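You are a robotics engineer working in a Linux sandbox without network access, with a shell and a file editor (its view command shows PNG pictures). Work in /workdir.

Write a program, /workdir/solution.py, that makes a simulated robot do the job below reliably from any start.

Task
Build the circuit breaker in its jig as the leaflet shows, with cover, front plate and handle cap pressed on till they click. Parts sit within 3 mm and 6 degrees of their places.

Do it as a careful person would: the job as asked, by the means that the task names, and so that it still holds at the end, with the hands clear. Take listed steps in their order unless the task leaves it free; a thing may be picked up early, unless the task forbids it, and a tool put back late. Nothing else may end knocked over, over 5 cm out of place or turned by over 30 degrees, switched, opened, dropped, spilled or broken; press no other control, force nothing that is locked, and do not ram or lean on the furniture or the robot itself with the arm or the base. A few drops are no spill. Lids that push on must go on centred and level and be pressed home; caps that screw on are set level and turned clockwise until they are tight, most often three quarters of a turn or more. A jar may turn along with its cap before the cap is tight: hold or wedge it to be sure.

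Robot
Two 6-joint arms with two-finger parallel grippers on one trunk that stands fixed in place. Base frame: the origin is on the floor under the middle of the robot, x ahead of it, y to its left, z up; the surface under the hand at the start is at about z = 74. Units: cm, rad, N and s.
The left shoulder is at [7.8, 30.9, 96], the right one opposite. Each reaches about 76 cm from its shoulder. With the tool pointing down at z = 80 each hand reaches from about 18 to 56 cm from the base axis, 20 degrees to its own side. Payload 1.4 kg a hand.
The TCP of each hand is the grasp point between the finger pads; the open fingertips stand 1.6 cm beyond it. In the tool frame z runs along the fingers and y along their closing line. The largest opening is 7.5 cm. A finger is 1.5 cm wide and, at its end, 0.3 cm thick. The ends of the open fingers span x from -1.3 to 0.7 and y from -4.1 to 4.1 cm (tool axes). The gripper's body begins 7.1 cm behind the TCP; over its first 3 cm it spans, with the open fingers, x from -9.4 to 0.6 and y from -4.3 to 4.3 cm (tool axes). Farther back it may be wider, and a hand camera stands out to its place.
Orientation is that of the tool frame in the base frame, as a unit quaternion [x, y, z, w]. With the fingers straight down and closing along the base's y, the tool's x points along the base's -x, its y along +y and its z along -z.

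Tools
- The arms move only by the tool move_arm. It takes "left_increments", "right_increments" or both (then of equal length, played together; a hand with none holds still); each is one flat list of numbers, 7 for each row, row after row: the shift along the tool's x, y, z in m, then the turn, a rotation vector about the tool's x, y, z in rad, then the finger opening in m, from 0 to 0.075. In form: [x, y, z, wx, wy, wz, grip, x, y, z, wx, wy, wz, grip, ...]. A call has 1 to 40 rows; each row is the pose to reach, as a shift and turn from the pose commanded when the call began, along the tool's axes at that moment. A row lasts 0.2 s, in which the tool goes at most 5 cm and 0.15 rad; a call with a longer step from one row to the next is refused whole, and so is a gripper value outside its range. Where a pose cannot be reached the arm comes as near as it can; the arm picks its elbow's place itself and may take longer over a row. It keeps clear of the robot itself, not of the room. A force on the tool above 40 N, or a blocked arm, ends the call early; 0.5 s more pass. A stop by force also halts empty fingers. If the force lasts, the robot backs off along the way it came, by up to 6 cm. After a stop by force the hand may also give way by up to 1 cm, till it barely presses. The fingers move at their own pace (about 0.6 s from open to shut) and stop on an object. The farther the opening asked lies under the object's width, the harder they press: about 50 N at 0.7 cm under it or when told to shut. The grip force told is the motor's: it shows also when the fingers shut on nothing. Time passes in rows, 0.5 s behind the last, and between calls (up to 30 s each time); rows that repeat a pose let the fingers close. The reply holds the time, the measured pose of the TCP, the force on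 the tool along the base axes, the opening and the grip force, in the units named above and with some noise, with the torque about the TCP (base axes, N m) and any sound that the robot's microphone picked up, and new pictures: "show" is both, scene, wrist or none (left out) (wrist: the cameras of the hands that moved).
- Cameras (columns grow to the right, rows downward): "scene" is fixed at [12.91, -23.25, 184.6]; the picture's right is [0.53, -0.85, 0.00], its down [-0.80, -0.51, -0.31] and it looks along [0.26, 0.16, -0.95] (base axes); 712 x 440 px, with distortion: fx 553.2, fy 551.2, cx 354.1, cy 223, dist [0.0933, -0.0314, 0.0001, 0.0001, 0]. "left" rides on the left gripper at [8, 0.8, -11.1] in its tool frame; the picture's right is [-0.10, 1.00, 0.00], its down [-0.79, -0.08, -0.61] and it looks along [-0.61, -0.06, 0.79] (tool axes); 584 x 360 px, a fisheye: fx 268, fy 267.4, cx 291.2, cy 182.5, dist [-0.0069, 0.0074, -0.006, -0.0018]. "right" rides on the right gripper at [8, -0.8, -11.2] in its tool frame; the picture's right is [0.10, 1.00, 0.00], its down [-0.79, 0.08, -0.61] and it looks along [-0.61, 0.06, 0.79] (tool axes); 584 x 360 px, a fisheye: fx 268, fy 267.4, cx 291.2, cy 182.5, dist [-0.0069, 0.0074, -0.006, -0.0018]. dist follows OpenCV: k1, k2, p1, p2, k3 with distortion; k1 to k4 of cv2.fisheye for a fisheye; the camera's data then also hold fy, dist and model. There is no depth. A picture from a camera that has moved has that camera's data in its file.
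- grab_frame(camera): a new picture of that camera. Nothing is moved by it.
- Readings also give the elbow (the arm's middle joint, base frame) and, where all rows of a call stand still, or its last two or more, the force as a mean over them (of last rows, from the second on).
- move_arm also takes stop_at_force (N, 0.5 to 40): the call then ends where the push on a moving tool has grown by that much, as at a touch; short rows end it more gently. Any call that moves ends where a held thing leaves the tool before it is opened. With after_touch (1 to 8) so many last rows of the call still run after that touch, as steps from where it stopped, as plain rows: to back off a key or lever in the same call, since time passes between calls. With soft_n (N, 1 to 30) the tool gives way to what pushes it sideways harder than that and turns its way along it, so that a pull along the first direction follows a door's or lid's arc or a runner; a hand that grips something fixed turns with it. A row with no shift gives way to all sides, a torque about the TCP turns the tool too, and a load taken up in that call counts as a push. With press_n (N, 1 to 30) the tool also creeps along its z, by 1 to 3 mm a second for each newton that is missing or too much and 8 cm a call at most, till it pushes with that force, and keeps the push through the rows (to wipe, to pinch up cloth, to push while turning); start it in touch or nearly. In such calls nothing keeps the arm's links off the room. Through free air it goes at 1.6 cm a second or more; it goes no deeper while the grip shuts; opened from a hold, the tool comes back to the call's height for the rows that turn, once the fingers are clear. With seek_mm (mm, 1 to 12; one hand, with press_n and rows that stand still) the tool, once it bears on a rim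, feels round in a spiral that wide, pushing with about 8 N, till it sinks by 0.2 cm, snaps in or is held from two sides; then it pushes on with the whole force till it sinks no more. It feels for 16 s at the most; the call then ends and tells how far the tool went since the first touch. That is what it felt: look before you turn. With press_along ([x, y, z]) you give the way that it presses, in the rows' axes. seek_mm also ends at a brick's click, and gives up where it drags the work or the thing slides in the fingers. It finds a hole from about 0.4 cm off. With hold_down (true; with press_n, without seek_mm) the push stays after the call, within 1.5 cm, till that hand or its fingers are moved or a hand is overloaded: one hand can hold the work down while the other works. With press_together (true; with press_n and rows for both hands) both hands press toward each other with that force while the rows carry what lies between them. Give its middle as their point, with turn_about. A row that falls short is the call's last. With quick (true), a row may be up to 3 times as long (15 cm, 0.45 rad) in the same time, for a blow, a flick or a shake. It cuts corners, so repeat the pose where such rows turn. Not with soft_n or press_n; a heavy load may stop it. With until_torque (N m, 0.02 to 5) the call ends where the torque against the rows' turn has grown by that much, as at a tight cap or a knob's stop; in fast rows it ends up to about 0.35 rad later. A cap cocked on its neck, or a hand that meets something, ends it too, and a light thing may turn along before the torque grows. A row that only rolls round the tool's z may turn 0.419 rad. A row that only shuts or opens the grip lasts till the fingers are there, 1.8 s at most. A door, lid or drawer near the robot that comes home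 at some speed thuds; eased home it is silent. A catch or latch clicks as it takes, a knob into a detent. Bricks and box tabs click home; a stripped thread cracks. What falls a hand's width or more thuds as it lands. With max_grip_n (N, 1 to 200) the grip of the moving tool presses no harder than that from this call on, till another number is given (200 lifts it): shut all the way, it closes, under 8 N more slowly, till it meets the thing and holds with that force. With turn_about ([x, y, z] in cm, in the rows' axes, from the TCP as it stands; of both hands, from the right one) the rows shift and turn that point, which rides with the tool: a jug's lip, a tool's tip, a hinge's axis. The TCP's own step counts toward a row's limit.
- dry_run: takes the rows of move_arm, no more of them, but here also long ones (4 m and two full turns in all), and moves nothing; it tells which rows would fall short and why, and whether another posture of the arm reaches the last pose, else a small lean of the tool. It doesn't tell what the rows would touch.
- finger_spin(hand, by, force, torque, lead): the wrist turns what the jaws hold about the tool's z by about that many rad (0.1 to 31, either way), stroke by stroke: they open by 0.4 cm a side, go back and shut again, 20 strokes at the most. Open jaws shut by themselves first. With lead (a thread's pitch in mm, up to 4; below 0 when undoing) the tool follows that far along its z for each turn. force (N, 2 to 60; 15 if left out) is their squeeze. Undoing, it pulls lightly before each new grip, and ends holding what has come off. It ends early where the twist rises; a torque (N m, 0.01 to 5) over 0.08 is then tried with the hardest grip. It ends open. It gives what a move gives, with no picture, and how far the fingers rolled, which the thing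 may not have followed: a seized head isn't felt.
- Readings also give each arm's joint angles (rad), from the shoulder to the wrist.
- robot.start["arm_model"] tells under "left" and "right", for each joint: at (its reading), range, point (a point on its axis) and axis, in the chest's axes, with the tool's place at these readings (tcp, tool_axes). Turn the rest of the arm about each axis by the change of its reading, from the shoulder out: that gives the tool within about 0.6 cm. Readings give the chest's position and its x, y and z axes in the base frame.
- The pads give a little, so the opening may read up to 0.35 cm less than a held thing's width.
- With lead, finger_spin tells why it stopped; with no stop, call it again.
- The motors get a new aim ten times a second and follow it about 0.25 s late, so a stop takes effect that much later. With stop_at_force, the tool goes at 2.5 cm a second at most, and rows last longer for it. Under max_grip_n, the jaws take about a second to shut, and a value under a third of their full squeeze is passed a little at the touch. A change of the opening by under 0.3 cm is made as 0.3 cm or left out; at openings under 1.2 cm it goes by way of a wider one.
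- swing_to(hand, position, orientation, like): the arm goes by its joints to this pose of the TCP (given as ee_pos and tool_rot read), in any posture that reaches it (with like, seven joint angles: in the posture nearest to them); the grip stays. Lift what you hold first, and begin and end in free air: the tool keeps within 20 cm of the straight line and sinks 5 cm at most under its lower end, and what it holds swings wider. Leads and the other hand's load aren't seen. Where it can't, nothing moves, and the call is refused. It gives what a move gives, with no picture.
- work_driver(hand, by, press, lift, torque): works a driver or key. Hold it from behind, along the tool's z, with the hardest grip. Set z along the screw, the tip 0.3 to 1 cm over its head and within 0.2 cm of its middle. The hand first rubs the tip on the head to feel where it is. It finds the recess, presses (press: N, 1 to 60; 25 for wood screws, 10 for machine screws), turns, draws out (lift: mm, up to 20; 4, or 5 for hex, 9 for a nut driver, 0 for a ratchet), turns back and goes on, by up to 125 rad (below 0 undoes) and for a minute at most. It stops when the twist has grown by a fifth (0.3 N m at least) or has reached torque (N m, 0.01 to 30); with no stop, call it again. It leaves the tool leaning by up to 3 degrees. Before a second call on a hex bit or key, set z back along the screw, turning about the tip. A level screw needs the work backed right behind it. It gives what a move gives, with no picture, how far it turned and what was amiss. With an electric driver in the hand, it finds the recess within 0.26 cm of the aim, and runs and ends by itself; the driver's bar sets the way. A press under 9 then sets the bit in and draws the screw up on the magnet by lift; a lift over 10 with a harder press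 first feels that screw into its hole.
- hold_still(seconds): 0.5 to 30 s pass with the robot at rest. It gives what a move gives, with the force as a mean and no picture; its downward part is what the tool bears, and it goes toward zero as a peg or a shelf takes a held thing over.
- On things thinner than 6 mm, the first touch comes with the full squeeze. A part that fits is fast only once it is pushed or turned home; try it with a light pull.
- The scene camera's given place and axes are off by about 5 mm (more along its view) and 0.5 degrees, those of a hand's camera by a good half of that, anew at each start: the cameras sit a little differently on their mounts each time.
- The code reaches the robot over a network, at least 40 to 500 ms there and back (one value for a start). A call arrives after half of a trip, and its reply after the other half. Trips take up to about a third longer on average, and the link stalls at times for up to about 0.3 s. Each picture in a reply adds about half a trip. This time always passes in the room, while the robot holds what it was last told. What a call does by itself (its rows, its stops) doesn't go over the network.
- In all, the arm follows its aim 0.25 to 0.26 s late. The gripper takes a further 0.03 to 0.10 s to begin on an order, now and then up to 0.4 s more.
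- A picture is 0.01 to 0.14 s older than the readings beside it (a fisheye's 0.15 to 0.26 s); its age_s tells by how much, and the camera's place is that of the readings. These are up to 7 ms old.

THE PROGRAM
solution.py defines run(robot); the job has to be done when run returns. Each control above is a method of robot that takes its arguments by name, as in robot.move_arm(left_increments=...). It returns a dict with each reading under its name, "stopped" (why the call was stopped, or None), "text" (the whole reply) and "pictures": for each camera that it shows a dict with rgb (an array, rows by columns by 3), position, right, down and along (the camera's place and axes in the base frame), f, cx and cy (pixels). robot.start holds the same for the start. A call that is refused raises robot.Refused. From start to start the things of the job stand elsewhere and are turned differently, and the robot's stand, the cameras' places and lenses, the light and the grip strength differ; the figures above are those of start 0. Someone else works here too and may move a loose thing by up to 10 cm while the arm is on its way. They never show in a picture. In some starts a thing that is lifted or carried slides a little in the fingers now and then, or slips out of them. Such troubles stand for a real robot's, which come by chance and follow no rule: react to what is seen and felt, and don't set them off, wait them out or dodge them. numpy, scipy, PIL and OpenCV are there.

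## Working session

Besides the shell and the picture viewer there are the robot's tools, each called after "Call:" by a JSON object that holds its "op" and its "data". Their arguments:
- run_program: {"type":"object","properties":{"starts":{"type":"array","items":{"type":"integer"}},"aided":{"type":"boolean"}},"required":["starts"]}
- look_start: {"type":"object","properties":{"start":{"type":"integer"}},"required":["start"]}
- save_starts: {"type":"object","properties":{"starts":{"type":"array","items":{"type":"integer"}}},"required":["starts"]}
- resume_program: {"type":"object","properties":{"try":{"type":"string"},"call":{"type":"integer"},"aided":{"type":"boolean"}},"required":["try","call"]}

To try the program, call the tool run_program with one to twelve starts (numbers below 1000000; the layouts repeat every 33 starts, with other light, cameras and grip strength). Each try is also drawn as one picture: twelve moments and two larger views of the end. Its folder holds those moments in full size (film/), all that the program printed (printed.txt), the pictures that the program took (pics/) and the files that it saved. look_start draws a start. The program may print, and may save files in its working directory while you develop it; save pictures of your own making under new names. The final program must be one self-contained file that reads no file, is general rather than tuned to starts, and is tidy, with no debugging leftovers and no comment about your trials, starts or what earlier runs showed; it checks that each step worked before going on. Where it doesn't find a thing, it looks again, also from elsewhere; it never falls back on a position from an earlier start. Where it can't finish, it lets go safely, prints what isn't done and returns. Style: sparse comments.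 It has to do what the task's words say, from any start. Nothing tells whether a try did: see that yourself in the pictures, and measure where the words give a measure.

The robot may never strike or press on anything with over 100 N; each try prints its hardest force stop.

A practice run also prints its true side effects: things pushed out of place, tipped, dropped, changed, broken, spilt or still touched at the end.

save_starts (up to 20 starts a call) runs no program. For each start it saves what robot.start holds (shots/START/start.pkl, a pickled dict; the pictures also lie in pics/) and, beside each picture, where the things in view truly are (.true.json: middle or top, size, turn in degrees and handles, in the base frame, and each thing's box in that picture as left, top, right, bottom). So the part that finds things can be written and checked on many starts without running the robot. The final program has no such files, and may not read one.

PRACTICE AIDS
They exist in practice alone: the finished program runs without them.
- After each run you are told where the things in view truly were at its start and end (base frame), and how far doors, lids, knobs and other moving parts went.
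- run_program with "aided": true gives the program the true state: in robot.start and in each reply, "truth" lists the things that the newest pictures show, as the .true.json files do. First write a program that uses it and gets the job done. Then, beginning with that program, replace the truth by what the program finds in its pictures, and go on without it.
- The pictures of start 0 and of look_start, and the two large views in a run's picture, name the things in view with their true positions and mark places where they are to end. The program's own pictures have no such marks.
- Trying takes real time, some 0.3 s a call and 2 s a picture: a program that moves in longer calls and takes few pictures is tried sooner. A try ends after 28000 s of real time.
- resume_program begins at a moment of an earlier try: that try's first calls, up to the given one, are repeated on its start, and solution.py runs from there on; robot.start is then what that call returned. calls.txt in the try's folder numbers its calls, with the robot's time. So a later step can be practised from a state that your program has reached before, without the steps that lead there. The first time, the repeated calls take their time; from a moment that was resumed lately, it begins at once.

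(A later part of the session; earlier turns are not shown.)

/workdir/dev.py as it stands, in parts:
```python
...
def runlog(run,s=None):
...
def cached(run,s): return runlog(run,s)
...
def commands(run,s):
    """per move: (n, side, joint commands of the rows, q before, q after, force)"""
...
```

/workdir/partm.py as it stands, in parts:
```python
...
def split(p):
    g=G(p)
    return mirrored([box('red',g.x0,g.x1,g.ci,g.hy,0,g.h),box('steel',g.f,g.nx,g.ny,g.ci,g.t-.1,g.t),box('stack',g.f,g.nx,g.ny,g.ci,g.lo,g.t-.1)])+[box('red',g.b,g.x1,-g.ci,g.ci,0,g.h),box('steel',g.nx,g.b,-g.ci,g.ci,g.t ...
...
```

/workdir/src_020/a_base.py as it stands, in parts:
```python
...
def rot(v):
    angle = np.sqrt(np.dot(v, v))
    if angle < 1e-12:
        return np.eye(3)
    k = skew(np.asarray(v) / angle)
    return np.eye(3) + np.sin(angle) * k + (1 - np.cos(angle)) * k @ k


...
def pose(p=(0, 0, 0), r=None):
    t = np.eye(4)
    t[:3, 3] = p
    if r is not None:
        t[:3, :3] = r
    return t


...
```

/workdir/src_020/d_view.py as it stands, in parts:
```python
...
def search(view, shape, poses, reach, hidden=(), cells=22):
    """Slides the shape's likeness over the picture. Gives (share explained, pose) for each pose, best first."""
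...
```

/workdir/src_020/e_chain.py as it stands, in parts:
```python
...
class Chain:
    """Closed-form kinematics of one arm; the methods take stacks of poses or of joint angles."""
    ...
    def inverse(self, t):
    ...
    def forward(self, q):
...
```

```bash
cd /workdir && ./py <<'E'
import dev;dev.LOUD=False
import re,glob
seen=0
for f in sorted(glob.glob('runs/0[12][0-9]_start*')):
    run,s=int(f[5:8]),int(f.split('start')[1])
    if run<15: continue
    try: d=runlog(run,s)
    except Exception as e: continue
    for n,(name,kw,r) in enumerate(d['log']):
        t=r.get('text','')
        if 'out of reach' in t:
            k=[x for x in kw if 'incr' in x][0]
            i=t.find('out of reach')
            print(run,s,n+1,len(kw[k])//7,r['stopped'],'|',t[max(t.rfind('\n',0,i),0):][:420].replace('\n',' | '))
    del d
E
```

```text
16 48 313 15 None |  | left hand out of reach, approached as far as the arm can: row 2 (row 2: the arm can't take that pose from this posture; short by 0.6 cm and 0.0 rad) | right_ee_pos: [21.52, -56.88, 98.23] | right_tool_rot: [0.524, 0.852, 0.006, 0.016] | right_wrist_force: [0.6, -0.5, -0.4] | right_moment: [-0.02, -0.03, -0.01] | right_opening: 3.83 | right_finger_force: 0.0 | right_joint angles: [-1.066, 0.297, 0.0, 1.47, 1.353, 1.543, 0.037] | rig
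18 13 122 24 None |  | right hand out of reach, approached as far as the arm can: row 23 (row 23: the arm would meet the other arm; short by 0.8 cm and 0.035 rad) | right joints allow a turn about the tool's z of: [3.491, -0.698] | chest position: [0.02, 0.0, 96.01] | chest axes: [[1.0, 0.0, 0.0], [0.0, 1.0, 0.0], [0.0, 0.0, 1.0]]
18 13 124 11 None |  | left hand out of reach, approached as far as the arm can: row 5 (row 5: the arm would meet the other arm; short by 0.4 cm and 0.0 rad) | right_ee_pos: [44.21, -16.14, 93.43] | right_tool_rot: [-0.662, 0.674, 0.22, 0.243] | right_wrist_force: [-2.3, -0.4, -0.8] | right_moment: [-0.03, 0.03, -0.03] | right_opening: 2.3 | right_finger_force: 0.1 | right_joint angles: [0.185, 0.386, 0.0, 1.583, 0.983, 0.927, -1.304] | right_elbow: [17.
18 13 127 11 None |  | left hand out of reach, approached as far as the arm can: row 5 (row 5: the arm would meet the other arm; short by 0.3 cm and 0.0 rad) | right_ee_pos: [44.22, -16.12, 93.44] | right_tool_rot: [-0.662, 0.674, 0.219, 0.244] | right_wrist_force: [-2.9, -0.3, -0.1] | right_moment: [-0.01, -0.03, 0.02] | right_opening: 2.3 | right_finger_force: 0.0 | right_joint angles: [0.187, 0.386, 0.0, 1.583, 0.983, 0.927, -1.304] | right_elbow: [17
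18 13 128 15 None |  | left hand out of reach, approached as far as the arm can: row 1 (row 1: the arm would meet the other arm; short by 0.4 cm and 0.017 rad) | right_ee_pos: [44.22, -16.12, 93.44] | right_tool_rot: [-0.662, 0.674, 0.219, 0.244] | right_wrist_force: [-2.2, -0.9, -0.7] | right_moment: [-0.01, 0.0, -0.04] | right_opening: 2.3 | right_finger_force: 0.0 | right_joint angles: [0.187, 0.386, 0.0, 1.583, 0.983, 0.927, -1.306] | right_elbow: [1
18 13 129 15 None |  | left hand out of reach, approached as far as the arm can: row 1 (row 1: the arm would meet the other arm; short by 0.4 cm and 0.017 rad) | right_ee_pos: [44.22, -16.11, 93.45] | right_tool_rot: [-0.662, 0.674, 0.219, 0.244] | right_wrist_force: [-2.0, 0.0, 0.3] | right_moment: [-0.01, 0.04, -0.05] | right_opening: 2.3 | right_finger_force: 0.1 | right_joint angles: [0.187, 0.386, 0.0, 1.583, 0.983, 0.927, -1.306] | right_elbow: [17
18 13 132 15 None |  | left hand out of reach, approached as far as the arm can: row 8 (row 8: the arm would meet the other arm; short by 0.9 cm and 0.0 rad) | right_ee_pos: [44.2, -16.09, 93.44] | right_tool_rot: [-0.663, 0.673, 0.219, 0.243] | right_wrist_force: [-2.4, -0.6, -0.2] | right_moment: [-0.02, 0.03, -0.11] | right_opening: 2.3 | right_finger_force: 0.1 | right_joint angles: [0.187, 0.387, 0.0, 1.581, 0.983, 0.927, -1.306] | right_elbow: [17.
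18 13 133 15 None |  | left hand out of reach, approached as far as the arm can: row 1 (row 1: the arm would meet the other arm; short by 0.5 cm and 0.017 rad) | right_ee_pos: [44.2, -16.08, 93.44] | right_tool_rot: [-0.663, 0.673, 0.219, 0.243] | right_wrist_force: [-2.9, -0.2, -0.7] | right_moment: [-0.01, 0.03, -0.01] | right_opening: 2.3 | right_finger_force: 0.2 | right_joint angles: [0.187, 0.387, 0.0, 1.581, 0.983, 0.927, -1.306] | right_elbow: [1
18 13 134 15 None |  | left hand out of reach, approached as far as the arm can: row 1 (row 1: the arm would meet the other arm; short by 0.4 cm and 0.017 rad) | right_ee_pos: [44.21, -16.08, 93.45] | right_tool_rot: [-0.663, 0.673, 0.219, 0.243] | right_wrist_force: [-2.5, 0.2, 1.1] | right_moment: [-0.02, 0.01, 0.0] | right_opening: 2.3 | right_finger_force: 0.1 | right_joint angles: [0.187, 0.387, 0.0, 1.581, 0.983, 0.927, -1.306] | right_elbow: [17.8
18 13 137 15 None |  | left hand out of reach, approached as far as the arm can: row 9 (row 9: the arm would meet the other arm; short by 0.5 cm and 0.0 rad) | right_ee_pos: [44.22, -16.06, 93.45] | right_tool_rot: [-0.663, 0.673, 0.219, 0.243] | right_wrist_force: [-2.0, 0.3, -0.2] | right_moment: [-0.03, 0.02, 0.0] | right_opening: 2.3 | right_finger_force: 0.0 | right_joint angles: [0.187, 0.387, 0.0, 1.581, 0.983, 0.927, -1.306] | right_elbow: [17.82
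18 13 138 15 None |  | left hand out of reach, approached as far as the arm can: row 8 (row 8: the arm would meet the other arm; short by 0.7 cm and 0.0 rad) | right_ee_pos: [44.22, -16.05, 93.46] | right_tool_rot: [-0.663, 0.673, 0.219, 0.243] | right_wrist_force: [-0.9, -0.2, -0.2] | right_moment: [-0.02, -0.02, 0.0] | right_opening: 2.3 | right_finger_force: 0.2 | right_joint angles: [0.187, 0.387, 0.0, 1.581, 0.983, 0.927, -1.306] | right_elbow: [17.
18 13 139 11 None |  | left hand out of reach, approached as far as the arm can: row 5 (row 5: the arm would meet the other arm; short by 0.4 cm and 0.0 rad) | right_ee_pos: [44.23, -16.05, 93.46] | right_tool_rot: [-0.663, 0.673, 0.219, 0.244] | right_wrist_force: [-2.2, 0.4, 0.1] | right_moment: [-0.01, -0.01, -0.04] | right_opening: 2.3 | right_finger_force: 0.1 | right_joint angles: [0.187, 0.387, 0.0, 1.581, 0.983, 0.927, -1.306] | right_elbow: [17.
18 13 142 11 None |  | left hand out of reach, approached as far as the arm can: row 4 (row 4: the arm would meet the other arm; short by 0.6 cm and 0.0 rad) | right_ee_pos: [44.23, -16.04, 93.46] | right_tool_rot: [-0.663, 0.673, 0.219, 0.244] | right_wrist_force: [-1.5, 0.3, 0.1] | right_moment: [-0.01, 0.02, -0.03] | right_opening: 2.3 | right_finger_force: 0.0 | right_joint angles: [0.187, 0.387, 0.0, 1.58, 0.983, 0.927, -1.306] | right_elbow: [17.82
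18 13 143 15 None |  | left hand out of reach, approached as far as the arm can: row 1 (row 1: the arm would meet the other arm; short by 0.4 cm and 0.017 rad) | right_ee_pos: [44.24, -16.04, 93.46] | right_tool_rot: [-0.663, 0.673, 0.219, 0.244] | right_wrist_force: [-2.1, -0.2, -0.5] | right_moment: [-0.02, -0.04, 0.0] | right_opening: 2.3 | right_finger_force: 0.1 | right_joint angles: [0.187, 0.387, 0.0, 1.58, 0.983, 0.927, -1.306] | right_elbow: [17
18 13 144 15 None |  | left hand out of reach, approached as far as the arm can: row 1 (row 1: the arm would meet the other arm; short by 0.4 cm and 0.017 rad) | right_ee_pos: [44.25, -16.04, 93.46] | right_tool_rot: [-0.663, 0.673, 0.219, 0.244] | right_wrist_force: [-1.2, 0.0, -0.6] | right_moment: [-0.03, 0.02, -0.01] | right_opening: 2.3 | right_finger_force: 0.0 | right_joint angles: [0.187, 0.387, 0.0, 1.58, 0.983, 0.927, -1.306] | right_elbow: [17
18 13 147 15 None |  | left hand out of reach, approached as far as the arm can: row 1 (row 1: the arm would meet the other arm; short by 0.5 cm and 0.017 rad) | right_ee_pos: [44.25, -16.04, 93.46] | right_tool_rot: [-0.663, 0.673, 0.219, 0.244] | right_wrist_force: [-1.6, 0.7, -0.5] | right_moment: [-0.05, -0.01, -0.01] | right_opening: 2.3 | right_finger_force: 0.2 | right_joint angles: [0.188, 0.387, 0.0, 1.58, 0.983, 0.927, -1.306] | right_elbow: [1
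18 13 148 15 None |  | left hand out of reach, approached as far as the arm can: row 1 (row 1: the arm would meet the other arm; short by 0.4 cm and 0.017 rad) | right_ee_pos: [44.25, -16.03, 93.47] | right_tool_rot: [-0.663, 0.673, 0.219, 0.244] | right_wrist_force: [-2.1, 0.3, -1.4] | right_moment: [-0.02, -0.01, -0.01] | right_opening: 2.3 | right_finger_force: 0.1 | right_joint angles: [0.188, 0.387, 0.0, 1.58, 0.983, 0.927, -1.306] | right_elbow: [1
18 13 149 15 None |  | left hand out of reach, approached as far as the arm can: row 1 (row 1: the arm would meet the other arm; short by 0.5 cm and 0.017 rad) | right_ee_pos: [44.25, -16.03, 93.47] | right_tool_rot: [-0.663, 0.673, 0.219, 0.244] | right_wrist_force: [-1.8, -0.4, -0.4] | right_moment: [-0.01, 0.01, -0.01] | right_opening: 2.3 | right_finger_force: 0.0 | right_joint angles: [0.188, 0.387, 0.0, 1.58, 0.983, 0.927, -1.306] | right_elbow: [1
18 13 152 15 None |  | left hand out of reach, approached as far as the arm can: row 1 (row 1: the arm would meet the other arm; short by 0.5 cm and 0.017 rad) | right_ee_pos: [44.26, -16.03, 93.47] | right_tool_rot: [-0.664, 0.672, 0.219, 0.244] | right_wrist_force: [-1.4, 0.0, -0.4] | right_moment: [-0.01, 0.0, -0.04] | right_opening: 2.3 | right_finger_force: 0.2 | right_joint angles: [0.188, 0.387, 0.0, 1.58, 0.983, 0.927, -1.306] | right_elbow: [17.
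18 13 153 15 None |  | left hand out of reach, approached as far as the arm can: row 1 (row 1: the arm would meet the other arm; short by 0.4 cm and 0.017 rad) | right_ee_pos: [44.26, -16.02, 93.47] | right_tool_rot: [-0.664, 0.672, 0.219, 0.244] | right_wrist_force: [-1.4, -0.4, 0.6] | right_moment: [-0.02, 0.01, -0.01] | right_opening: 2.3 | right_finger_force: 0.0 | right_joint angles: [0.188, 0.387, 0.0, 1.58, 0.983, 0.927, -1.306] | right_elbow: [17
18 13 154 15 None |  | left hand out of reach, approached as far as the arm can: row 1 (row 1: the arm would meet the other arm; short by 0.5 cm and 0.017 rad) | right_ee_pos: [44.26, -16.02, 93.47] | right_tool_rot: [-0.664, 0.672, 0.219, 0.244] | right_wrist_force: [-0.9, -0.8, -0.3] | right_moment: [-0.02, 0.03, 0.01] | right_opening: 2.3 | right_finger_force: 0.0 | right_joint angles: [0.188, 0.387, 0.0, 1.58, 0.983, 0.927, -1.306] | right_elbow: [17
18 13 157 15 None |  | left hand out of reach, approached as far as the arm can: row 1 (row 1: the arm would meet the other arm; short by 0.4 cm and 0.017 rad) | right_ee_pos: [44.26, -16.01, 93.47] | right_tool_rot: [-0.664, 0.672, 0.219, 0.244] | right_wrist_force: [-1.8, -0.6, 0.3] | right_moment: [-0.03, 0.02, -0.01] | right_opening: 2.3 | right_finger_force: 0.0 | right_joint angles: [0.188, 0.387, 0.0, 1.58, 0.983, 0.927, -1.306] | right_elbow: [17
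18 13 158 15 None |  | left hand out of reach, approached as far as the arm can: row 1 (row 1: the arm would meet the other arm; short by 0.4 cm and 0.017 rad) | right_ee_pos: [44.27, -16.01, 93.47] | right_tool_rot: [-0.664, 0.672, 0.22, 0.244] | right_wrist_force: [-1.6, -0.8, 0.6] | right_moment: [-0.03, -0.02, -0.02] | right_opening: 2.3 | right_finger_force: 0.1 | right_joint angles: [0.188, 0.389, 0.0, 1.58, 0.983, 0.927, -1.306] | right_elbow: [17
18 13 159 15 None |  | left hand out of reach, approached as far as the arm can: row 1 (row 1: the arm would meet the other arm; short by 0.4 cm and 0.017 rad) | right_ee_pos: [44.27, -16.01, 93.47] | right_tool_rot: [-0.664, 0.672, 0.22, 0.244] | right_wrist_force: [-1.4, -1.3, -0.2] | right_moment: [0.0, 0.0, -0.03] | right_opening: 2.3 | right_finger_force: 0.0 | right_joint angles: [0.188, 0.389, 0.0, 1.58, 0.983, 0.927, -1.306] | right_elbow: [17.82
18 13 162 15 None |  | left hand out of reach, approached as far as the arm can: row 1 (row 1: the arm would meet the other arm; short by 0.4 cm and 0.017 rad) | right_ee_pos: [44.27, -16.01, 93.47] | right_tool_rot: [-0.664, 0.672, 0.22, 0.244] | right_wrist_force: [-1.2, 0.4, -0.6] | right_moment: [0.0, 0.02, 0.0] | right_opening: 2.3 | right_finger_force: 0.0 | right_joint angles: [0.188, 0.389, 0.0, 1.578, 0.983, 0.927, -1.306] | right_elbow: [17.82,
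18 13 163 15 None |  | left hand out of reach, approached as far as the arm can: row 1 (row 1: the arm would meet the other arm; short by 0.5 cm and 0.017 rad) | right_ee_pos: [44.27, -16.0, 93.47] | right_tool_rot: [-0.664, 0.672, 0.22, 0.244] | right_wrist_force: [-0.1, -0.3, 0.2] | right_moment: [-0.03, -0.01, -0.01] | right_opening: 2.3 | right_finger_force: 0.0 | right_joint angles: [0.188, 0.389, 0.0, 1.578, 0.983, 0.927, -1.306] | right_elbow: [17
18 13 168 24 None |  | right hand out of reach, approached as far as the arm can: row 22 (row 22: the arm would meet the other arm; short by 0.6 cm and 0.035 rad) | right joints allow a turn about the tool's z of: [0.524, -0.698] | chest position: [0.02, 0.0, 96.01] | chest axes: [[1.0, 0.0, 0.0], [0.0, 1.0, 0.0], [0.0, 0.0, 1.0]]
18 13 170 11 None |  | left hand out of reach, approached as far as the arm can: row 5 (row 5: the arm would meet the other arm; short by 0.3 cm and 0.0 rad) | right_ee_pos: [44.58, -16.21, 93.65] | right_tool_rot: [-0.655, 0.681, 0.218, 0.245] | right_wrist_force: [-1.0, -0.1, 0.5] | right_moment: [-0.03, 0.02, -0.03] | right_opening: 2.3 | right_finger_force: 0.1 | right_joint angles: [0.183, 0.393, 0.0, 1.566, 0.983, 0.93, -1.281] | right_elbow: [17.8
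18 13 173 15 None |  | left hand out of reach, approached as far as the arm can: row 8 (row 8: the arm would meet the other arm; short by 0.5 cm and 0.0 rad) | right_ee_pos: [44.57, -16.19, 93.64] | right_tool_rot: [-0.655, 0.681, 0.218, 0.245] | right_wrist_force: [-1.3, 0.2, 0.1] | right_moment: [-0.07, 0.05, 0.01] | right_opening: 2.3 | right_finger_force: 0.1 | right_joint angles: [0.183, 0.393, 0.0, 1.566, 0.983, 0.93, -1.281] | right_elbow: [17.89,
18 13 174 11 None |  | left hand out of reach, approached as far as the arm can: row 5 (row 5: the arm would meet the other arm; short by 0.5 cm and 0.0 rad) | right_ee_pos: [44.57, -16.18, 93.63] | right_tool_rot: [-0.655, 0.681, 0.218, 0.245] | right_wrist_force: [-0.3, -0.5, 0.6] | right_moment: [-0.05, 0.07, -0.04] | right_opening: 2.3 | right_finger_force: 0.1 | right_joint angles: [0.183, 0.393, 0.0, 1.566, 0.983, 0.93, -1.281] | right_elbow: [17.8
18 13 175 15 None |  | left hand out of reach, approached as far as the arm can: row 8 (row 8: the arm would meet the other arm; short by 0.5 cm and 0.0 rad) | right_ee_pos: [44.56, -16.17, 93.62] | right_tool_rot: [-0.655, 0.681, 0.218, 0.245] | right_wrist_force: [0.3, -0.1, 0.4] | right_moment: [-0.03, 0.03, -0.03] | right_opening: 2.3 | right_finger_force: 0.1 | right_joint angles: [0.183, 0.393, 0.0, 1.566, 0.983, 0.93, -1.281] | right_elbow: [17.89
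18 13 178 15 None |  | left hand out of reach, approached as far as the arm can: row 1 (row 1: the arm would meet the other arm; short by 0.3 cm and 0.017 rad) | right_ee_pos: [44.56, -16.17, 93.62] | right_tool_rot: [-0.655, 0.681, 0.218, 0.245] | right_wrist_force: [-1.0, -0.9, 0.0] | right_moment: [-0.06, 0.04, -0.06] | right_opening: 2.3 | right_finger_force: 0.0 | right_joint angles: [0.183, 0.393, 0.0, 1.566, 0.983, 0.93, -1.281] | right_elbow: [17
18 13 179 15 None |  | left hand out of reach, approached as far as the arm can: row 1 (row 1: the arm would meet the other arm; short by 0.4 cm and 0.017 rad) | right_ee_pos: [44.55, -16.16, 93.61] | right_tool_rot: [-0.655, 0.681, 0.218, 0.245] | right_wrist_force: [-0.1, -1.0, -0.5] | right_moment: [-0.05, 0.05, -0.03] | right_opening: 2.3 | right_finger_force: 0.0 | right_joint angles: [0.185, 0.393, 0.0, 1.566, 0.983, 0.93, -1.281] | right_elbow: [1
18 13 180 15 None |  | left hand out of reach, approached as far as the arm can: row 1 (row 1: the arm would meet the other arm; short by 0.5 cm and 0.017 rad) | right_ee_pos: [44.55, -16.16, 93.61] | right_tool_rot: [-0.655, 0.681, 0.218, 0.245] | right_wrist_force: [-0.9, 0.0, -0.3] | right_moment: [-0.03, 0.01, -0.03] | right_opening: 2.3 | right_finger_force: 0.0 | right_joint angles: [0.185, 0.393, 0.0, 1.566, 0.983, 0.93, -1.281] | right_elbow: [17
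< truncated lines 35-107 >
...rad) | right joints allow a turn about the tool's z of: [4.189, 0.0] | chest position: [-0.01, 0.0, 95.99] | chest axes: [[1.0, 0.0, 0.0], [0.0, 1.0, 0.0], [0.0, 0.0, 1.0]]
18 5 143 7 None |  | right hand out of reach, approached as far as the arm can: row 1 (row 1: the arm would meet the other arm; short by 0.8 cm and 0.035 rad) | right joints allow a turn about the tool's z of: [4.189, 0.0] | chest position: [-0.01, 0.0, 95.99] | chest axes: [[1.0, 0.0, 0.0], [0.0, 1.0, 0.0], [0.0, 0.0, 1.0]]
18 5 144 37 None |  | left hand out of reach, approached as far as the arm can: row 1 (row 1: the arm would meet the other arm; short by 1.8 cm and 0.017 rad) | right_ee_pos: [29.26, -30.66, 93.53] | right_tool_rot: [0.682, -0.672, -0.189, -0.217] | right_wrist_force: [1.8, -1.4, 0.9] | right_moment: [-0.01, 0.01, 0.01] | right_opening: 2.06 | right_finger_force: 0.0 | right_joint angles: [-0.265, -0.087, 0.0, 2.103, 1.258, 1.0, -1.89] | right_elbow: [5
18 5 145 37 None |  | left hand out of reach, approached as far as the arm can: row 1 (row 1: the arm would meet the other arm; short by 2.0 cm and 0.017 rad) | right_ee_pos: [29.25, -30.66, 93.53] | right_tool_rot: [0.681, -0.673, -0.19, -0.217] | right_wrist_force: [2.8, -0.9, 0.1] | right_moment: [-0.03, 0.0, -0.01] | right_opening: 2.06 | right_finger_force: 0.0 | right_joint angles: [-0.265, -0.087, 0.0, 2.103, 1.258, 1.0, -1.89] | right_elbow: [5.
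18 5 146 37 None |  | left hand out of reach, approached as far as the arm can: row 1 (row 1: the arm would meet the other arm; short by 1.9 cm and 0.017 rad) | right_ee_pos: [29.25, -30.66, 93.52] | right_tool_rot: [0.681, -0.673, -0.19, -0.217] | right_wrist_force: [2.0, -0.4, -0.1] | right_moment: [-0.06, -0.04, -0.03] | right_opening: 2.06 | right_finger_force: 0.0 | right_joint angles: [-0.265, -0.087, 0.0, 2.103, 1.258, 1.0, -1.89] | right_elbow: 
18 5 159 15 None |  | left hand out of reach, approached as far as the arm can: row 3 (row 3: the arm would meet the other arm; short by 1.1 cm and 0.0 rad) | right_ee_pos: [29.09, -30.4, 93.53] | right_tool_rot: [0.682, -0.67, -0.192, -0.222] | right_wrist_force: [1.8, -1.8, 0.8] | right_moment: [-0.04, 0.03, -0.02] | right_opening: 2.06 | right_finger_force: 0.1 | right_joint angles: [-0.265, -0.094, 0.0, 2.114, 1.258, 0.988, -1.895] | right_elbow: [5
18 5 162 15 None |  | left hand out of reach, approached as far as the arm can: row 3 (row 3: the arm would meet the other arm; short by 1.0 cm and 0.0 rad) | right_ee_pos: [29.08, -30.39, 93.53] | right_tool_rot: [0.682, -0.67, -0.192, -0.222] | right_wrist_force: [1.2, -0.6, 0.7] | right_moment: [-0.02, 0.03, -0.01] | right_opening: 2.06 | right_finger_force: 0.1 | right_joint angles: [-0.265, -0.094, 0.0, 2.114, 1.258, 0.988, -1.895] | right_elbow: [
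18 5 163 15 None |  | left hand out of reach, approached as far as the arm can: row 3 (row 3: the arm would meet the other arm; short by 1.0 cm and 0.0 rad) | right_ee_pos: [29.08, -30.39, 93.52] | right_tool_rot: [0.682, -0.67, -0.192, -0.222] | right_wrist_force: [0.6, -1.9, 0.6] | right_moment: [-0.01, -0.02, -0.02] | right_opening: 2.06 | right_finger_force: 0.1 | right_joint angles: [-0.265, -0.094, 0.0, 2.114, 1.258, 0.988, -1.895] | right_elbow: 
18 5 164 15 None |  | left hand out of reach, approached as far as the arm can: row 3 (row 3: the arm would meet the other arm; short by 1.2 cm and 0.017 rad) | right_ee_pos: [29.07, -30.38, 93.52] | right_tool_rot: [0.682, -0.67, -0.192, -0.222] | right_wrist_force: [1.9, -0.9, 0.1] | right_moment: [-0.02, 0.03, -0.01] | right_opening: 2.06 | right_finger_force: 0.0 | right_joint angles: [-0.265, -0.094, 0.0, 2.114, 1.258, 0.988, -1.895] | right_elbow:
18 5 166 7 None |  | right hand out of reach, approached as far as the arm can: row 1 (row 1: the arm would meet the other arm; short by 1.0 cm and 0.052 rad) | right joints allow a turn about the tool's z of: [4.189, 0.0] | chest position: [-0.01, 0.0, 95.99] | chest axes: [[1.0, 0.0, 0.0], [0.0, 1.0, 0.0], [0.0, 0.0, 1.0]]
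18 5 167 7 None |  | right hand out of reach, approached as far as the arm can: row 1 (row 1: the arm would meet the other arm; short by 0.8 cm and 0.035 rad) | right joints allow a turn about the tool's z of: [4.189, 0.0] | chest position: [-0.01, 0.0, 95.99] | chest axes: [[1.0, 0.0, 0.0], [0.0, 1.0, 0.0], [0.0, 0.0, 1.0]]
18 5 168 7 None |  | right hand out of reach, approached as far as the arm can: row 1 (row 1: the arm would meet the other arm; short by 0.7 cm and 0.035 rad) | right joints allow a turn about the tool's z of: [4.189, 0.0] | chest position: [-0.01, 0.0, 95.99] | chest axes: [[1.0, 0.0, 0.0], [0.0, 1.0, 0.0], [0.0, 0.0, 1.0]]
19 12 520 15 None |  | left hand out of reach, approached as far as the arm can: row 13 (row 13: the arm would meet the robot's body; short by 2.0 cm and 0.087 rad) | right_ee_pos: [21.81, -56.64, 97.69] | right_tool_rot: [0.501, 0.865, -0.015, 0.019] | right_wrist_force: [1.9, -1.8, 0.5] | right_moment: [-0.01, 0.04, 0.04] | right_opening: 7.22 | right_finger_force: 0.0 | right_joint angles: [-1.033, 0.269, 0.0, 1.524, 1.302, 1.58, 0.017] | right_elbow:
19 12 521 2 None |  | left hand out of reach, approached as far as the arm can: row 1 (row 1: the arm would meet the robot's body; short by 3.3 cm and 0.122 rad) | right_ee_pos: [21.8, -56.63, 97.69] | right_tool_rot: [0.501, 0.865, -0.015, 0.019] | right_wrist_force: [1.7, -1.8, 0.3] | right_moment: [0.02, 0.03, 0.03] | right_opening: 7.22 | right_finger_force: 0.0 | right_joint angles: [-1.033, 0.269, 0.0, 1.524, 1.302, 1.58, 0.017] | right_elbow: [10
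19 12 522 2 None |  | left hand out of reach, approached as far as the arm can: row 1 (row 1: the arm would meet the robot's body; short by 3.1 cm and 0.122 rad) | right_ee_pos: [21.8, -56.63, 97.68] | right_tool_rot: [0.501, 0.865, -0.015, 0.019] | right_wrist_force: [1.1, -1.6, 0.6] | right_moment: [0.03, 0.01, 0.05] | right_opening: 7.22 | right_finger_force: 0.0 | right_joint angles: [-1.033, 0.269, 0.0, 1.524, 1.302, 1.58, 0.017] | right_elbow: [10
19 12 527 20 None |  | left hand out of reach, approached as far as the arm can: row 8 (row 8: the arm would meet the robot's body; short by 0.5 cm and 0.14 rad) | right_ee_pos: [21.77, -56.62, 97.68] | right_tool_rot: [0.501, 0.865, -0.015, 0.019] | right_wrist_force: [1.4, -1.8, 0.7] | right_moment: [0.02, 0.01, 0.01] | right_opening: 7.22 | right_finger_force: 0.0 | right_joint angles: [-1.033, 0.269, 0.0, 1.525, 1.302, 1.58, 0.017] | right_elbow: [10
19 12 528 15 None |  | left hand out of reach, approached as far as the arm can: row 2 (row 2: the arm would meet the robot's body; short by 0.5 cm and 0.105 rad) | right_ee_pos: [21.78, -56.62, 97.69] | right_tool_rot: [0.501, 0.865, -0.015, 0.019] | right_wrist_force: [0.6, -1.4, -0.1] | right_moment: [-0.01, 0.0, 0.04] | right_opening: 7.22 | right_finger_force: 0.1 | right_joint angles: [-1.033, 0.269, 0.0, 1.525, 1.302, 1.58, 0.017] | right_elbow: [
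19 12 529 15 None |  | left hand out of reach, approached as far as the arm can: row 2 (row 2: the arm would meet the robot's body; short by 0.4 cm and 0.105 rad) | right_ee_pos: [21.78, -56.62, 97.69] | right_tool_rot: [0.501, 0.865, -0.015, 0.019] | right_wrist_force: [0.7, -1.7, 1.4] | right_moment: [0.03, 0.01, 0.03] | right_opening: 7.22 | right_finger_force: 0.1 | right_joint angles: [-1.033, 0.269, 0.0, 1.525, 1.302, 1.58, 0.017] | right_elbow: [1
19 12 530 7 None |  | left hand out of reach, approached as far as the arm can: row 2 (row 2: the arm would meet the robot's body; short by 0.8 cm and 0.07 rad) | right_ee_pos: [21.78, -56.62, 97.69] | right_tool_rot: [0.501, 0.865, -0.015, 0.019] | right_wrist_force: [1.2, -1.1, -0.1] | right_moment: [0.02, 0.0, 0.04] | right_opening: 7.22 | right_finger_force: 0.1 | right_joint angles: [-1.033, 0.269, 0.0, 1.525, 1.302, 1.58, 0.017] | right_elbow: [10
19 12 531 6 None |  | left hand out of reach, approached as far as the arm can: row 1 (row 1: the arm would meet the robot's body; short by 0.4 cm and 0.035 rad) | right_ee_pos: [21.77, -56.62, 97.69] | right_tool_rot: [0.501, 0.865, -0.015, 0.019] | right_wrist_force: [0.6, -2.0, 0.9] | right_moment: [0.01, 0.03, 0.04] | right_opening: 7.22 | right_finger_force: 0.0 | right_joint angles: [-1.033, 0.269, 0.0, 1.525, 1.302, 1.58, 0.017] | right_elbow: [1
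19 12 532 6 None |  | left hand out of reach, approached as far as the arm can: row 1 (row 1: the arm would meet the robot's body; short by 0.4 cm and 0.035 rad) | right_ee_pos: [21.77, -56.62, 97.69] | right_tool_rot: [0.501, 0.865, -0.014, 0.018] | right_wrist_force: [0.8, -2.8, 0.5] | right_moment: [0.02, 0.01, 0.01] | right_opening: 7.22 | right_finger_force: 0.2 | right_joint angles: [-1.033, 0.269, 0.0, 1.525, 1.302, 1.58, 0.017] | right_elbow: [1
19 12 533 7 None |  | left hand out of reach, approached as far as the arm can: row 1 (row 1: the arm would meet the robot's body; short by 0.4 cm and 0.035 rad) | right_ee_pos: [21.77, -56.62, 97.69] | right_tool_rot: [0.501, 0.865, -0.014, 0.018] | right_wrist_force: [1.7, -1.2, 0.5] | right_moment: [0.0, 0.02, 0.02] | right_opening: 7.22 | right_finger_force: 0.1 | right_joint angles: [-1.033, 0.269, 0.0, 1.525, 1.302, 1.58, 0.017] | right_elbow: [10
19 12 534 7 None |  | left hand out of reach, approached as far as the arm can: row 1 (row 1: the arm would meet the robot's body; short by 0.5 cm and 0.035 rad) | right_ee_pos: [21.76, -56.62, 97.69] | right_tool_rot: [0.502, 0.864, -0.014, 0.018] | right_wrist_force: [0.8, -1.1, 0.3] | right_moment: [0.01, 0.02, 0.01] | right_opening: 7.22 | right_finger_force: 0.1 | right_joint angles: [-1.033, 0.269, 0.0, 1.525, 1.302, 1.58, 0.017] | right_elbow: [1
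19 12 535 7 None |  | left hand out of reach, approached as far as the arm can: row 1 (row 1: the arm would meet the robot's body; short by 0.4 cm and 0.035 rad) | right_ee_pos: [21.76, -56.61, 97.69] | right_tool_rot: [0.502, 0.864, -0.014, 0.018] | right_wrist_force: [0.6, -0.5, 1.2] | right_moment: [-0.02, 0.04, 0.03] | right_opening: 7.22 | right_finger_force: 0.1 | right_joint angles: [-1.033, 0.269, 0.0, 1.525, 1.302, 1.58, 0.017] | right_elbow: [
19 12 536 7 None |  | left hand out of reach, approached as far as the arm can: row 1 (row 1: the arm would meet the robot's body; short by 0.6 cm and 0.035 rad) | right_ee_pos: [21.76, -56.61, 97.68] | right_tool_rot: [0.502, 0.864, -0.014, 0.018] | right_wrist_force: [1.3, -1.4, 1.2] | right_moment: [-0.02, -0.01, 0.0] | right_opening: 7.22 | right_finger_force: 0.0 | right_joint angles: [-1.035, 0.269, 0.0, 1.525, 1.302, 1.58, 0.017] | right_elbow: [
19 12 537 7 None |  | left hand out of reach, approached as far as the arm can: row 1 (row 1: the arm would meet the robot's body; short by 0.5 cm and 0.035 rad) | right_ee_pos: [21.76, -56.61, 97.68] | right_tool_rot: [0.502, 0.864, -0.014, 0.018] | right_wrist_force: [1.4, -1.0, 0.5] | right_moment: [0.02, 0.03, 0.0] | right_opening: 7.22 | right_finger_force: 0.0 | right_joint angles: [-1.035, 0.267, 0.0, 1.525, 1.302, 1.58, 0.017] | right_elbow: [10
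19 12 538 7 None |  | left hand out of reach, approached as far as the arm can: row 1 (row 1: the arm would meet the robot's body; short by 0.6 cm and 0.035 rad) | right_ee_pos: [21.75, -56.61, 97.68] | right_tool_rot: [0.502, 0.864, -0.014, 0.018] | right_wrist_force: [1.3, -0.4, 1.1] | right_moment: [0.01, 0.02, 0.04] | right_opening: 7.22 | right_finger_force: 0.1 | right_joint angles: [-1.035, 0.267, 0.0, 1.525, 1.302, 1.58, 0.017] | right_elbow: [1
19 12 539 9 None |  | left hand out of reach, approached as far as the arm can: row 5 (row 5: the arm would meet the robot's body; short by 0.8 cm and 0.087 rad) | right_ee_pos: [21.75, -56.61, 97.68] | right_tool_rot: [0.502, 0.864, -0.014, 0.018] | right_wrist_force: [0.9, -1.2, 0.6] | right_moment: [0.05, 0.0, 0.0] | right_opening: 7.22 | right_finger_force: 0.0 | right_joint angles: [-1.035, 0.267, 0.0, 1.525, 1.302, 1.58, 0.017] | right_elbow: [10.
19 12 540 7 None |  | left hand out of reach, approached as far as the arm can: row 1 (row 1: the arm would meet the robot's body; short by 0.4 cm and 0.035 rad) | right_ee_pos: [21.75, -56.61, 97.68] | right_tool_rot: [0.502, 0.864, -0.014, 0.018] | right_wrist_force: [0.7, -1.3, 0.3] | right_moment: [0.0, -0.01, 0.01] | right_opening: 7.22 | right_finger_force: 0.1 | right_joint angles: [-1.035, 0.267, 0.0, 1.525, 1.302, 1.58, 0.017] | right_elbow: [1
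19 12 541 7 None |  | left hand out of reach, approached as far as the arm can: row 1 (row 1: the arm would meet the robot's body; short by 0.4 cm and 0.035 rad) | right_ee_pos: [21.75, -56.61, 97.68] | right_tool_rot: [0.502, 0.864, -0.014, 0.018] | right_wrist_force: [0.8, -1.8, 1.5] | right_moment: [0.02, 0.03, 0.01] | right_opening: 7.22 | right_finger_force: 0.1 | right_joint angles: [-1.035, 0.267, 0.0, 1.527, 1.302, 1.58, 0.017] | right_elbow: [1
19 12 542 7 None |  | left hand out of reach, approached as far as the arm can: row 1 (row 1: the arm would meet the robot's body; short by 0.6 cm and 0.035 rad) | right_ee_pos: [21.74, -56.61, 97.68] | right_tool_rot: [0.502, 0.864, -0.014, 0.018] | right_wrist_force: [0.9, -1.8, 0.6] | right_moment: [0.04, 0.03, 0.01] | right_opening: 7.22 | right_finger_force: 0.1 | right_joint angles: [-1.035, 0.267, 0.0, 1.527, 1.302, 1.58, 0.017] | right_elbow: [1
19 12 543 7 None |  | left hand out of reach, approached as far as the arm can: row 1 (row 1: the arm would meet the robot's body; short by 0.6 cm and 0.035 rad) | right_ee_pos: [21.74, -56.61, 97.68] | right_tool_rot: [0.502, 0.864, -0.014, 0.018] | right_wrist_force: [1.6, -1.6, 0.5] | right_moment: [0.04, 0.03, 0.04] | right_opening: 7.22 | right_finger_force: 0.1 | right_joint angles: [-1.035, 0.267, 0.0, 1.527, 1.302, 1.58, 0.017] | right_elbow: [1
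19 12 544 7 None |  | left hand out of reach, approached as far as the arm can: row 1 (row 1: the arm would meet the robot's body; short by 0.5 cm and 0.035 rad) | right_ee_pos: [21.74, -56.61, 97.68] | right_tool_rot: [0.502, 0.864, -0.014, 0.018] | right_wrist_force: [1.2, -1.0, 0.9] | right_moment: [0.01, 0.02, 0.03] | right_opening: 7.22 | right_finger_force: 0.1 | right_joint angles: [-1.035, 0.267, 0.0, 1.527, 1.302, 1.58, 0.017] | right_elbow: [1
20 14 239 13 None |  | right hand out of reach, approached as far as the arm can: row 3 (row 3: joint 4 at its end (1 is at the shoulder); short by 0.7 cm and 0.017 rad) | right joints allow a turn about the tool's z of: [0.0, 0.0] | chest position: [-0.01, -0.01, 96.0] | chest axes: [[1.0, 0.0, 0.0], [0.0, 1.0, 0.0], [0.0, 0.0, 1.0]]
```

```bash
cd /workdir && sed -n 30,75p runs/020_start6/say.txt | cut -c1-170
```

```text
62    peck [0.22 0.12 0.15] [ 0.12 -0.04  0.01] -0.35 [-0.6 -0.6  2.9] False
62    aim [-0. -0.] through 0.64 drop 0.10
63    jig 0.67 722 [ 0.03 -0.18 -0.08] [0.09 0.03 0.01]
63    still 0.60 of 0.60
64    peck [-0.04 -0.05  1.28] [-0.32  0.51  0.2 ] 1.41 [-0.6  0.9  0.3] False
65    peck [ 0.1  -0.03  0.17] [-0.21  0.3   0.23] -0.35 [-1.4  0.9  3.6] False
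65    aim [0.16 0.04] through 0.56 drop 0.10
66    peck [-0.02  0.01  1.37] [-0.17  0.54  0.12] 1.41 [-0.5 -0.2 -0.3] False
67    peck [-0.    0.01  0.17] [-0.07  0.41  0.16] -0.35 [-1.2  0.9  3.6] False
67    aim [0.2  0.04] through 0.57 drop 0.10
68    peck [-0.01 -0.    1.32] [-0.17  0.4   0.12] 1.41 [-0.2  1.3  1. ] False
69    peck [0.01 0.02 0.09] [-0.18  0.3   0.12] -0.35 [-1.8 -0.4  3.6] False
70    peck [0.07 0.02 0.05] [-0.29  0.19  0.09] -0.90 [-1.2 -0.2  6.3] False
70    aim [0.2  0.04] through 0.66 drop 0.10
70    end [ 0.32 -0.15 -0.02]
72    WEDGED 2.22 3.19
75    jig 0.74 774 [ 0.04 -0.12  0.07] [ 0.31 -0.17  0.18]
75    sits 0.33 [-0.14 -0.04 -0.03] [-1.31 -0.95 -0.09] by size 0.03
77    jig 0.67 843 [ 0.04 -0.17 -0.03] [ 0.33 -0.01  0.08]
77    sits 0.18 [-0.24 -0.31  0.  ] [ 0.71 -0.4   0.71] by size -0.18
79    jig 0.71 988 [ 0.1  -0.21 -0.01] [-0.01 -0.24 -0.05]
79    sits 0.10 [-0.37 -0.19 -0.03] [ 0.13 -1.62  0.19] by size -0.09
81    jig 0.71 1029 [ 0.01  0.07 -0.09] [ 0.19 -0.03  0.16]
81    sits 0.18 [-0.28  0.14  0.01] [ 1.25 -1.21 -0.24] by size -0.15
83    DOES NOT SIT
86    pressed 8 [-1.8 -0.3  9.2] False
90    jig 0.72 778 [0.01 0.01 0.02] [ 0.36 -0.1   0.11]
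90    sits 0.80 [-0.02  0.04 -0.03] [ 0.01  5.03 -0.43] by size 0.49
90    jig 0.72 778 [ 0.02  0.01 -0.01] [ 0.36 -0.1   0.11]
90 MARK fixed contact 0
90 fixed contact [ 5.16 -3.4   1.31] fixe [51. 24.] Lx0/0>[37.  9.]=5.4
93    rehearsed [ 0.1  -0.08  0.04]
94    sight 1.08+0.80 [ 0.09 -0.31  0.36] -0.4
95    at [ 0.02 -0.02 -0.08] [ 0.15  0.03 -0.04] [-0.5  0.8  0.3]
96    grip 1.41 of 1.48
97    held 0.87 [ 0.04 -0.06 -0.09] [ 0.07 -0.13  0.07] bias 0.14
99    rehearsed [-0.11 -0.03 -0.18]
100    still 0.90 of 0.90
101    down [ 0.03 -0.02  0.14] [0.5 0.5 5.4]
104 MARK fixed contact 0
104 fixed contact [ 5.16 -3.4   1.31] fixe [37.  9.] Rx10/10=3.8
107    rehearsed [0.27 0.12 0.22]
108    sight 1.27+0.89 [-0.22  0.32  0.32] 0.5
109    at [-0.07  0.05  0.12] [-0.16  0.11  0.18] [-0.7 -0.9  1. ]
110    grip 1.41 of 1.48
111    held 0.94 [ 0.05 -0.06 -0.13] [ 0.09 -0.07  0.09] bias 0.21
```

```bash
cd /workdir && ./py <<'E'
import dev;dev.LOUD=False
import re
rd=lambda r,h:pose(r[h+'_ee_pos'],Rotation.from_quat(r[h+'_tool_rot']).as_matrix())
def test(run,s,lim=6):
    d=runlog(run,s);st=d['start'];C={h:Chain(st,h) for h in('left','right')}
    T={h:[rd(st,h)]*2 for h in C};since={h:99 for h in C};k=0
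    for n,(name,kw,r) in enumerate(d['log']):
        if name!='move_arm': continue
        h='left' if 'left_increments' in kw else 'right';R=np.reshape(kw[h+'_increments'],(-1,7))
        P=[np.array([t@pose(x[:3]*100,rot(x[3:6])) for x in R]) for t in T[h]];now=rd(r,h)
        m=re.search(r'out of reach[^\n]*?row (\d+) \((.*?)\)\n',r['text']+'\n')
        if m:
            i=int(m[1])-1;T[h]=[now,P[1][i]];since[h]=0
            k+=1
            if k>lim: return
            print(run,s,n+1,'row',i+1,m[2][-70:],'reading-row',(now-P[1][i])[:3,3],'q',C[h].inverse(now),'qrow',C[h].inverse(P[1][i]),'lim',C[h].limits[3])
        else:
            T[h]=[p[-1] for p in P];since[h]+=1
            if since[h]<=4: print('   ',n+1,'miss if reading',(now-P[0][-1])[:3,3],'if row',(now-P[1][-1])[:3,3])
test(20,14);test(16,48)
E
```

```text
20 14 239 row 3 int 4 at its end (1 is at the shoulder); short by 0.7 cm and 0.017 rad reading-row [ 17.48 -41.37  -1.58] q [-0.46 -0.41  0.39  1.71 -0.46 -1.93] qrow [ 0.59 -0.9   1.25  1.54 -0.38 -2.16] lim [-1.3   1.78]
    241 miss if reading [-1.42  0.73  2.05] if row [ 17.64 -39.46   0.43]
    242 miss if reading [-1.55  0.71  1.31] if row [ 17.57 -40.44  -0.23]
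    243 miss if reading [-1.12  0.58  1.59] if row [ 17.88 -40.65   0.05]
    244 miss if reading [-1.45  0.66  1.27] if row [ 17.61 -40.53  -0.27]
16 48 313 row 2 rm can't take that pose from this posture; short by 0.6 cm and 0.0 rad reading-row [-0.33  0.11 -0.93] q [-1.04 -0.25  0.    1.69 -0.1   1.97] qrow [-1.04 -0.26  0.    1.7  -0.11  1.98] lim [-1.3   1.78]
    314 miss if reading [0.35 0.22 0.94] if row [-0.    0.32  0.02]
    315 miss if reading [0.48 0.1  1.64] if row [0.12 0.2  0.72]
    316 miss if reading [0.39 0.15 0.93] if row [0.04 0.25 0.01]
    317 miss if reading [0.44 0.06 1.16] if row [0.07 0.16 0.24]
```

```bash
cd /workdir && ./py <<'E'
import dev;dev.LOUD=False
d=cached(20,14);C=Chain(d['start'],'right')
for n,h,Q,q0,q,f in commands(20,14):
    if n in(238,239):
        print(n,h,d['log'][n-1][2]['time_s']);print(np.c_[Q,C.forward(Q)[:,:3,3]]);print('reading',q,C.forward(q)[:3,3],d['log'][n-1][2][h+'_joint angles'])
print([ (n+1,r['stopped']) for n,(a,b,r) in enumerate(d['log']) if r.get('stopped')])
print(d['start']['arm_model']['right']['range'])
E
grep -n "^23[5-9] \|^24[0-3] " runs/020_start14/say.txt | cut -c1-160
```

```text
238 right 565.1
[[ -0.46  -0.37   0.28   1.77  -0.46  -1.93  53.03 -49.37  83.82]
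 [ -0.47  -0.39   0.29   1.83  -0.47  -1.93  51.6  -48.87  84.5 ]
 [ -0.47  -0.39   0.29   1.83  -0.47  -1.93  51.6  -48.87  84.5 ]]
reading [-0.46 -0.41  0.38  1.71 -0.46 -1.92] [ 52.82 -49.01  83.25] [-0.457, 1.157, 0.0, 0.623, 1.464, 1.114, -1.92]
239 right 566.4
[[ -0.47  -0.39   0.29   1.83  -0.47  -1.93  51.6  -48.87  84.5 ]
 [ -0.47  -0.4    0.39   1.77  -0.47  -1.93  51.06 -48.48  82.58]
 [ -0.46  -0.4    0.37   1.79  -0.47  -1.93  51.06 -48.3   83.08]
 [ -0.45  -0.4    0.34   1.82  -0.46  -1.92  51.03 -47.98  83.83]
 [ -0.45  -0.4    0.32   1.83  -0.45  -1.91  51.34 -47.92  84.27]
 [ -0.45  -0.4    0.31   1.83  -0.45  -1.91  51.51 -47.91  84.47]
 [ -0.45  -0.4    0.31   1.83  -0.45  -1.91  51.51 -47.91  84.47]
 [ -0.45  -0.39   0.33   1.83  -0.46  -1.92  51.11 -48.03  83.84]
 [ -0.46  -0.39   0.35   1.82  -0.46  -1.92  50.79 -48.17  83.21]
 [ -0.47  -0.39   0.36   1.8   -0.47  -1.93  50.7  -48.38  82.64]
 [ -0.47  -0.39   0.39   1.78  -0.47  -1.93  50.66 -48.36  82.24]
 [ -0.47  -0.4    0.41   1.76  -0.47  -1.93  50.63 -48.34  81.84]
 [ -0.47  -0.4    0.43   1.74  -0.47  -1.93  50.6  -48.32  81.44]
 [ -0.47  -0.4    0.43   1.74  -0.47  -1.93  50.6  -48.32  81.44]]
reading [-0.46 -0.41  0.39  1.71 -0.46 -1.93] [ 52.47 -48.76  82.73] [-0.459, 1.159, 0.0, 0.642, 1.464, 1.107, -1.925]
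[(96, 'stopped in row 7 (right hand): the held thing left the tool; the commanded pose is now the measured one'), (230, 'stopped in row 5 (right hand): the held thing left the tool; the commanded pose is now the measured one')]
[[-2.58309, 3.01942], [-1.53589, 2.05949], [0.0, 0.0], [0.03491, 3.05433], [-1.53589, 1.53589], [0.03491, 3.10669], [-2.05949, 2.05949]]
205:236    still there? shunt release [ 49.51 -52.78  75.09] 1.69
206:236    looked again; missing []
207:236 MARK trip unit 1
208:236 trip unit [-5.46 -3.4   1.31] trip [ 53. -44.] Rx30/46>[ 46. -39.]=6.0
209:239    rehearsed [-0.14 -0.11 -0.45]
210:240    sight 0.81+0.70 [ 0.14 -0.26  0.05] 0.5
211:241    at [-1.35  1.63 -1.35] [-2.16 -0.77  1.33] [ 3.2 -1.9  4.4]
212:242    at [-0.18  0.96 -0.22] [-2.18 -0.69  1.51] [ 1.  -0.6  0.8]
213:243    at [-0.06  0.51 -0.39] [-0.66 -0.25  0.56] [-2.   1.4  2.2]
```

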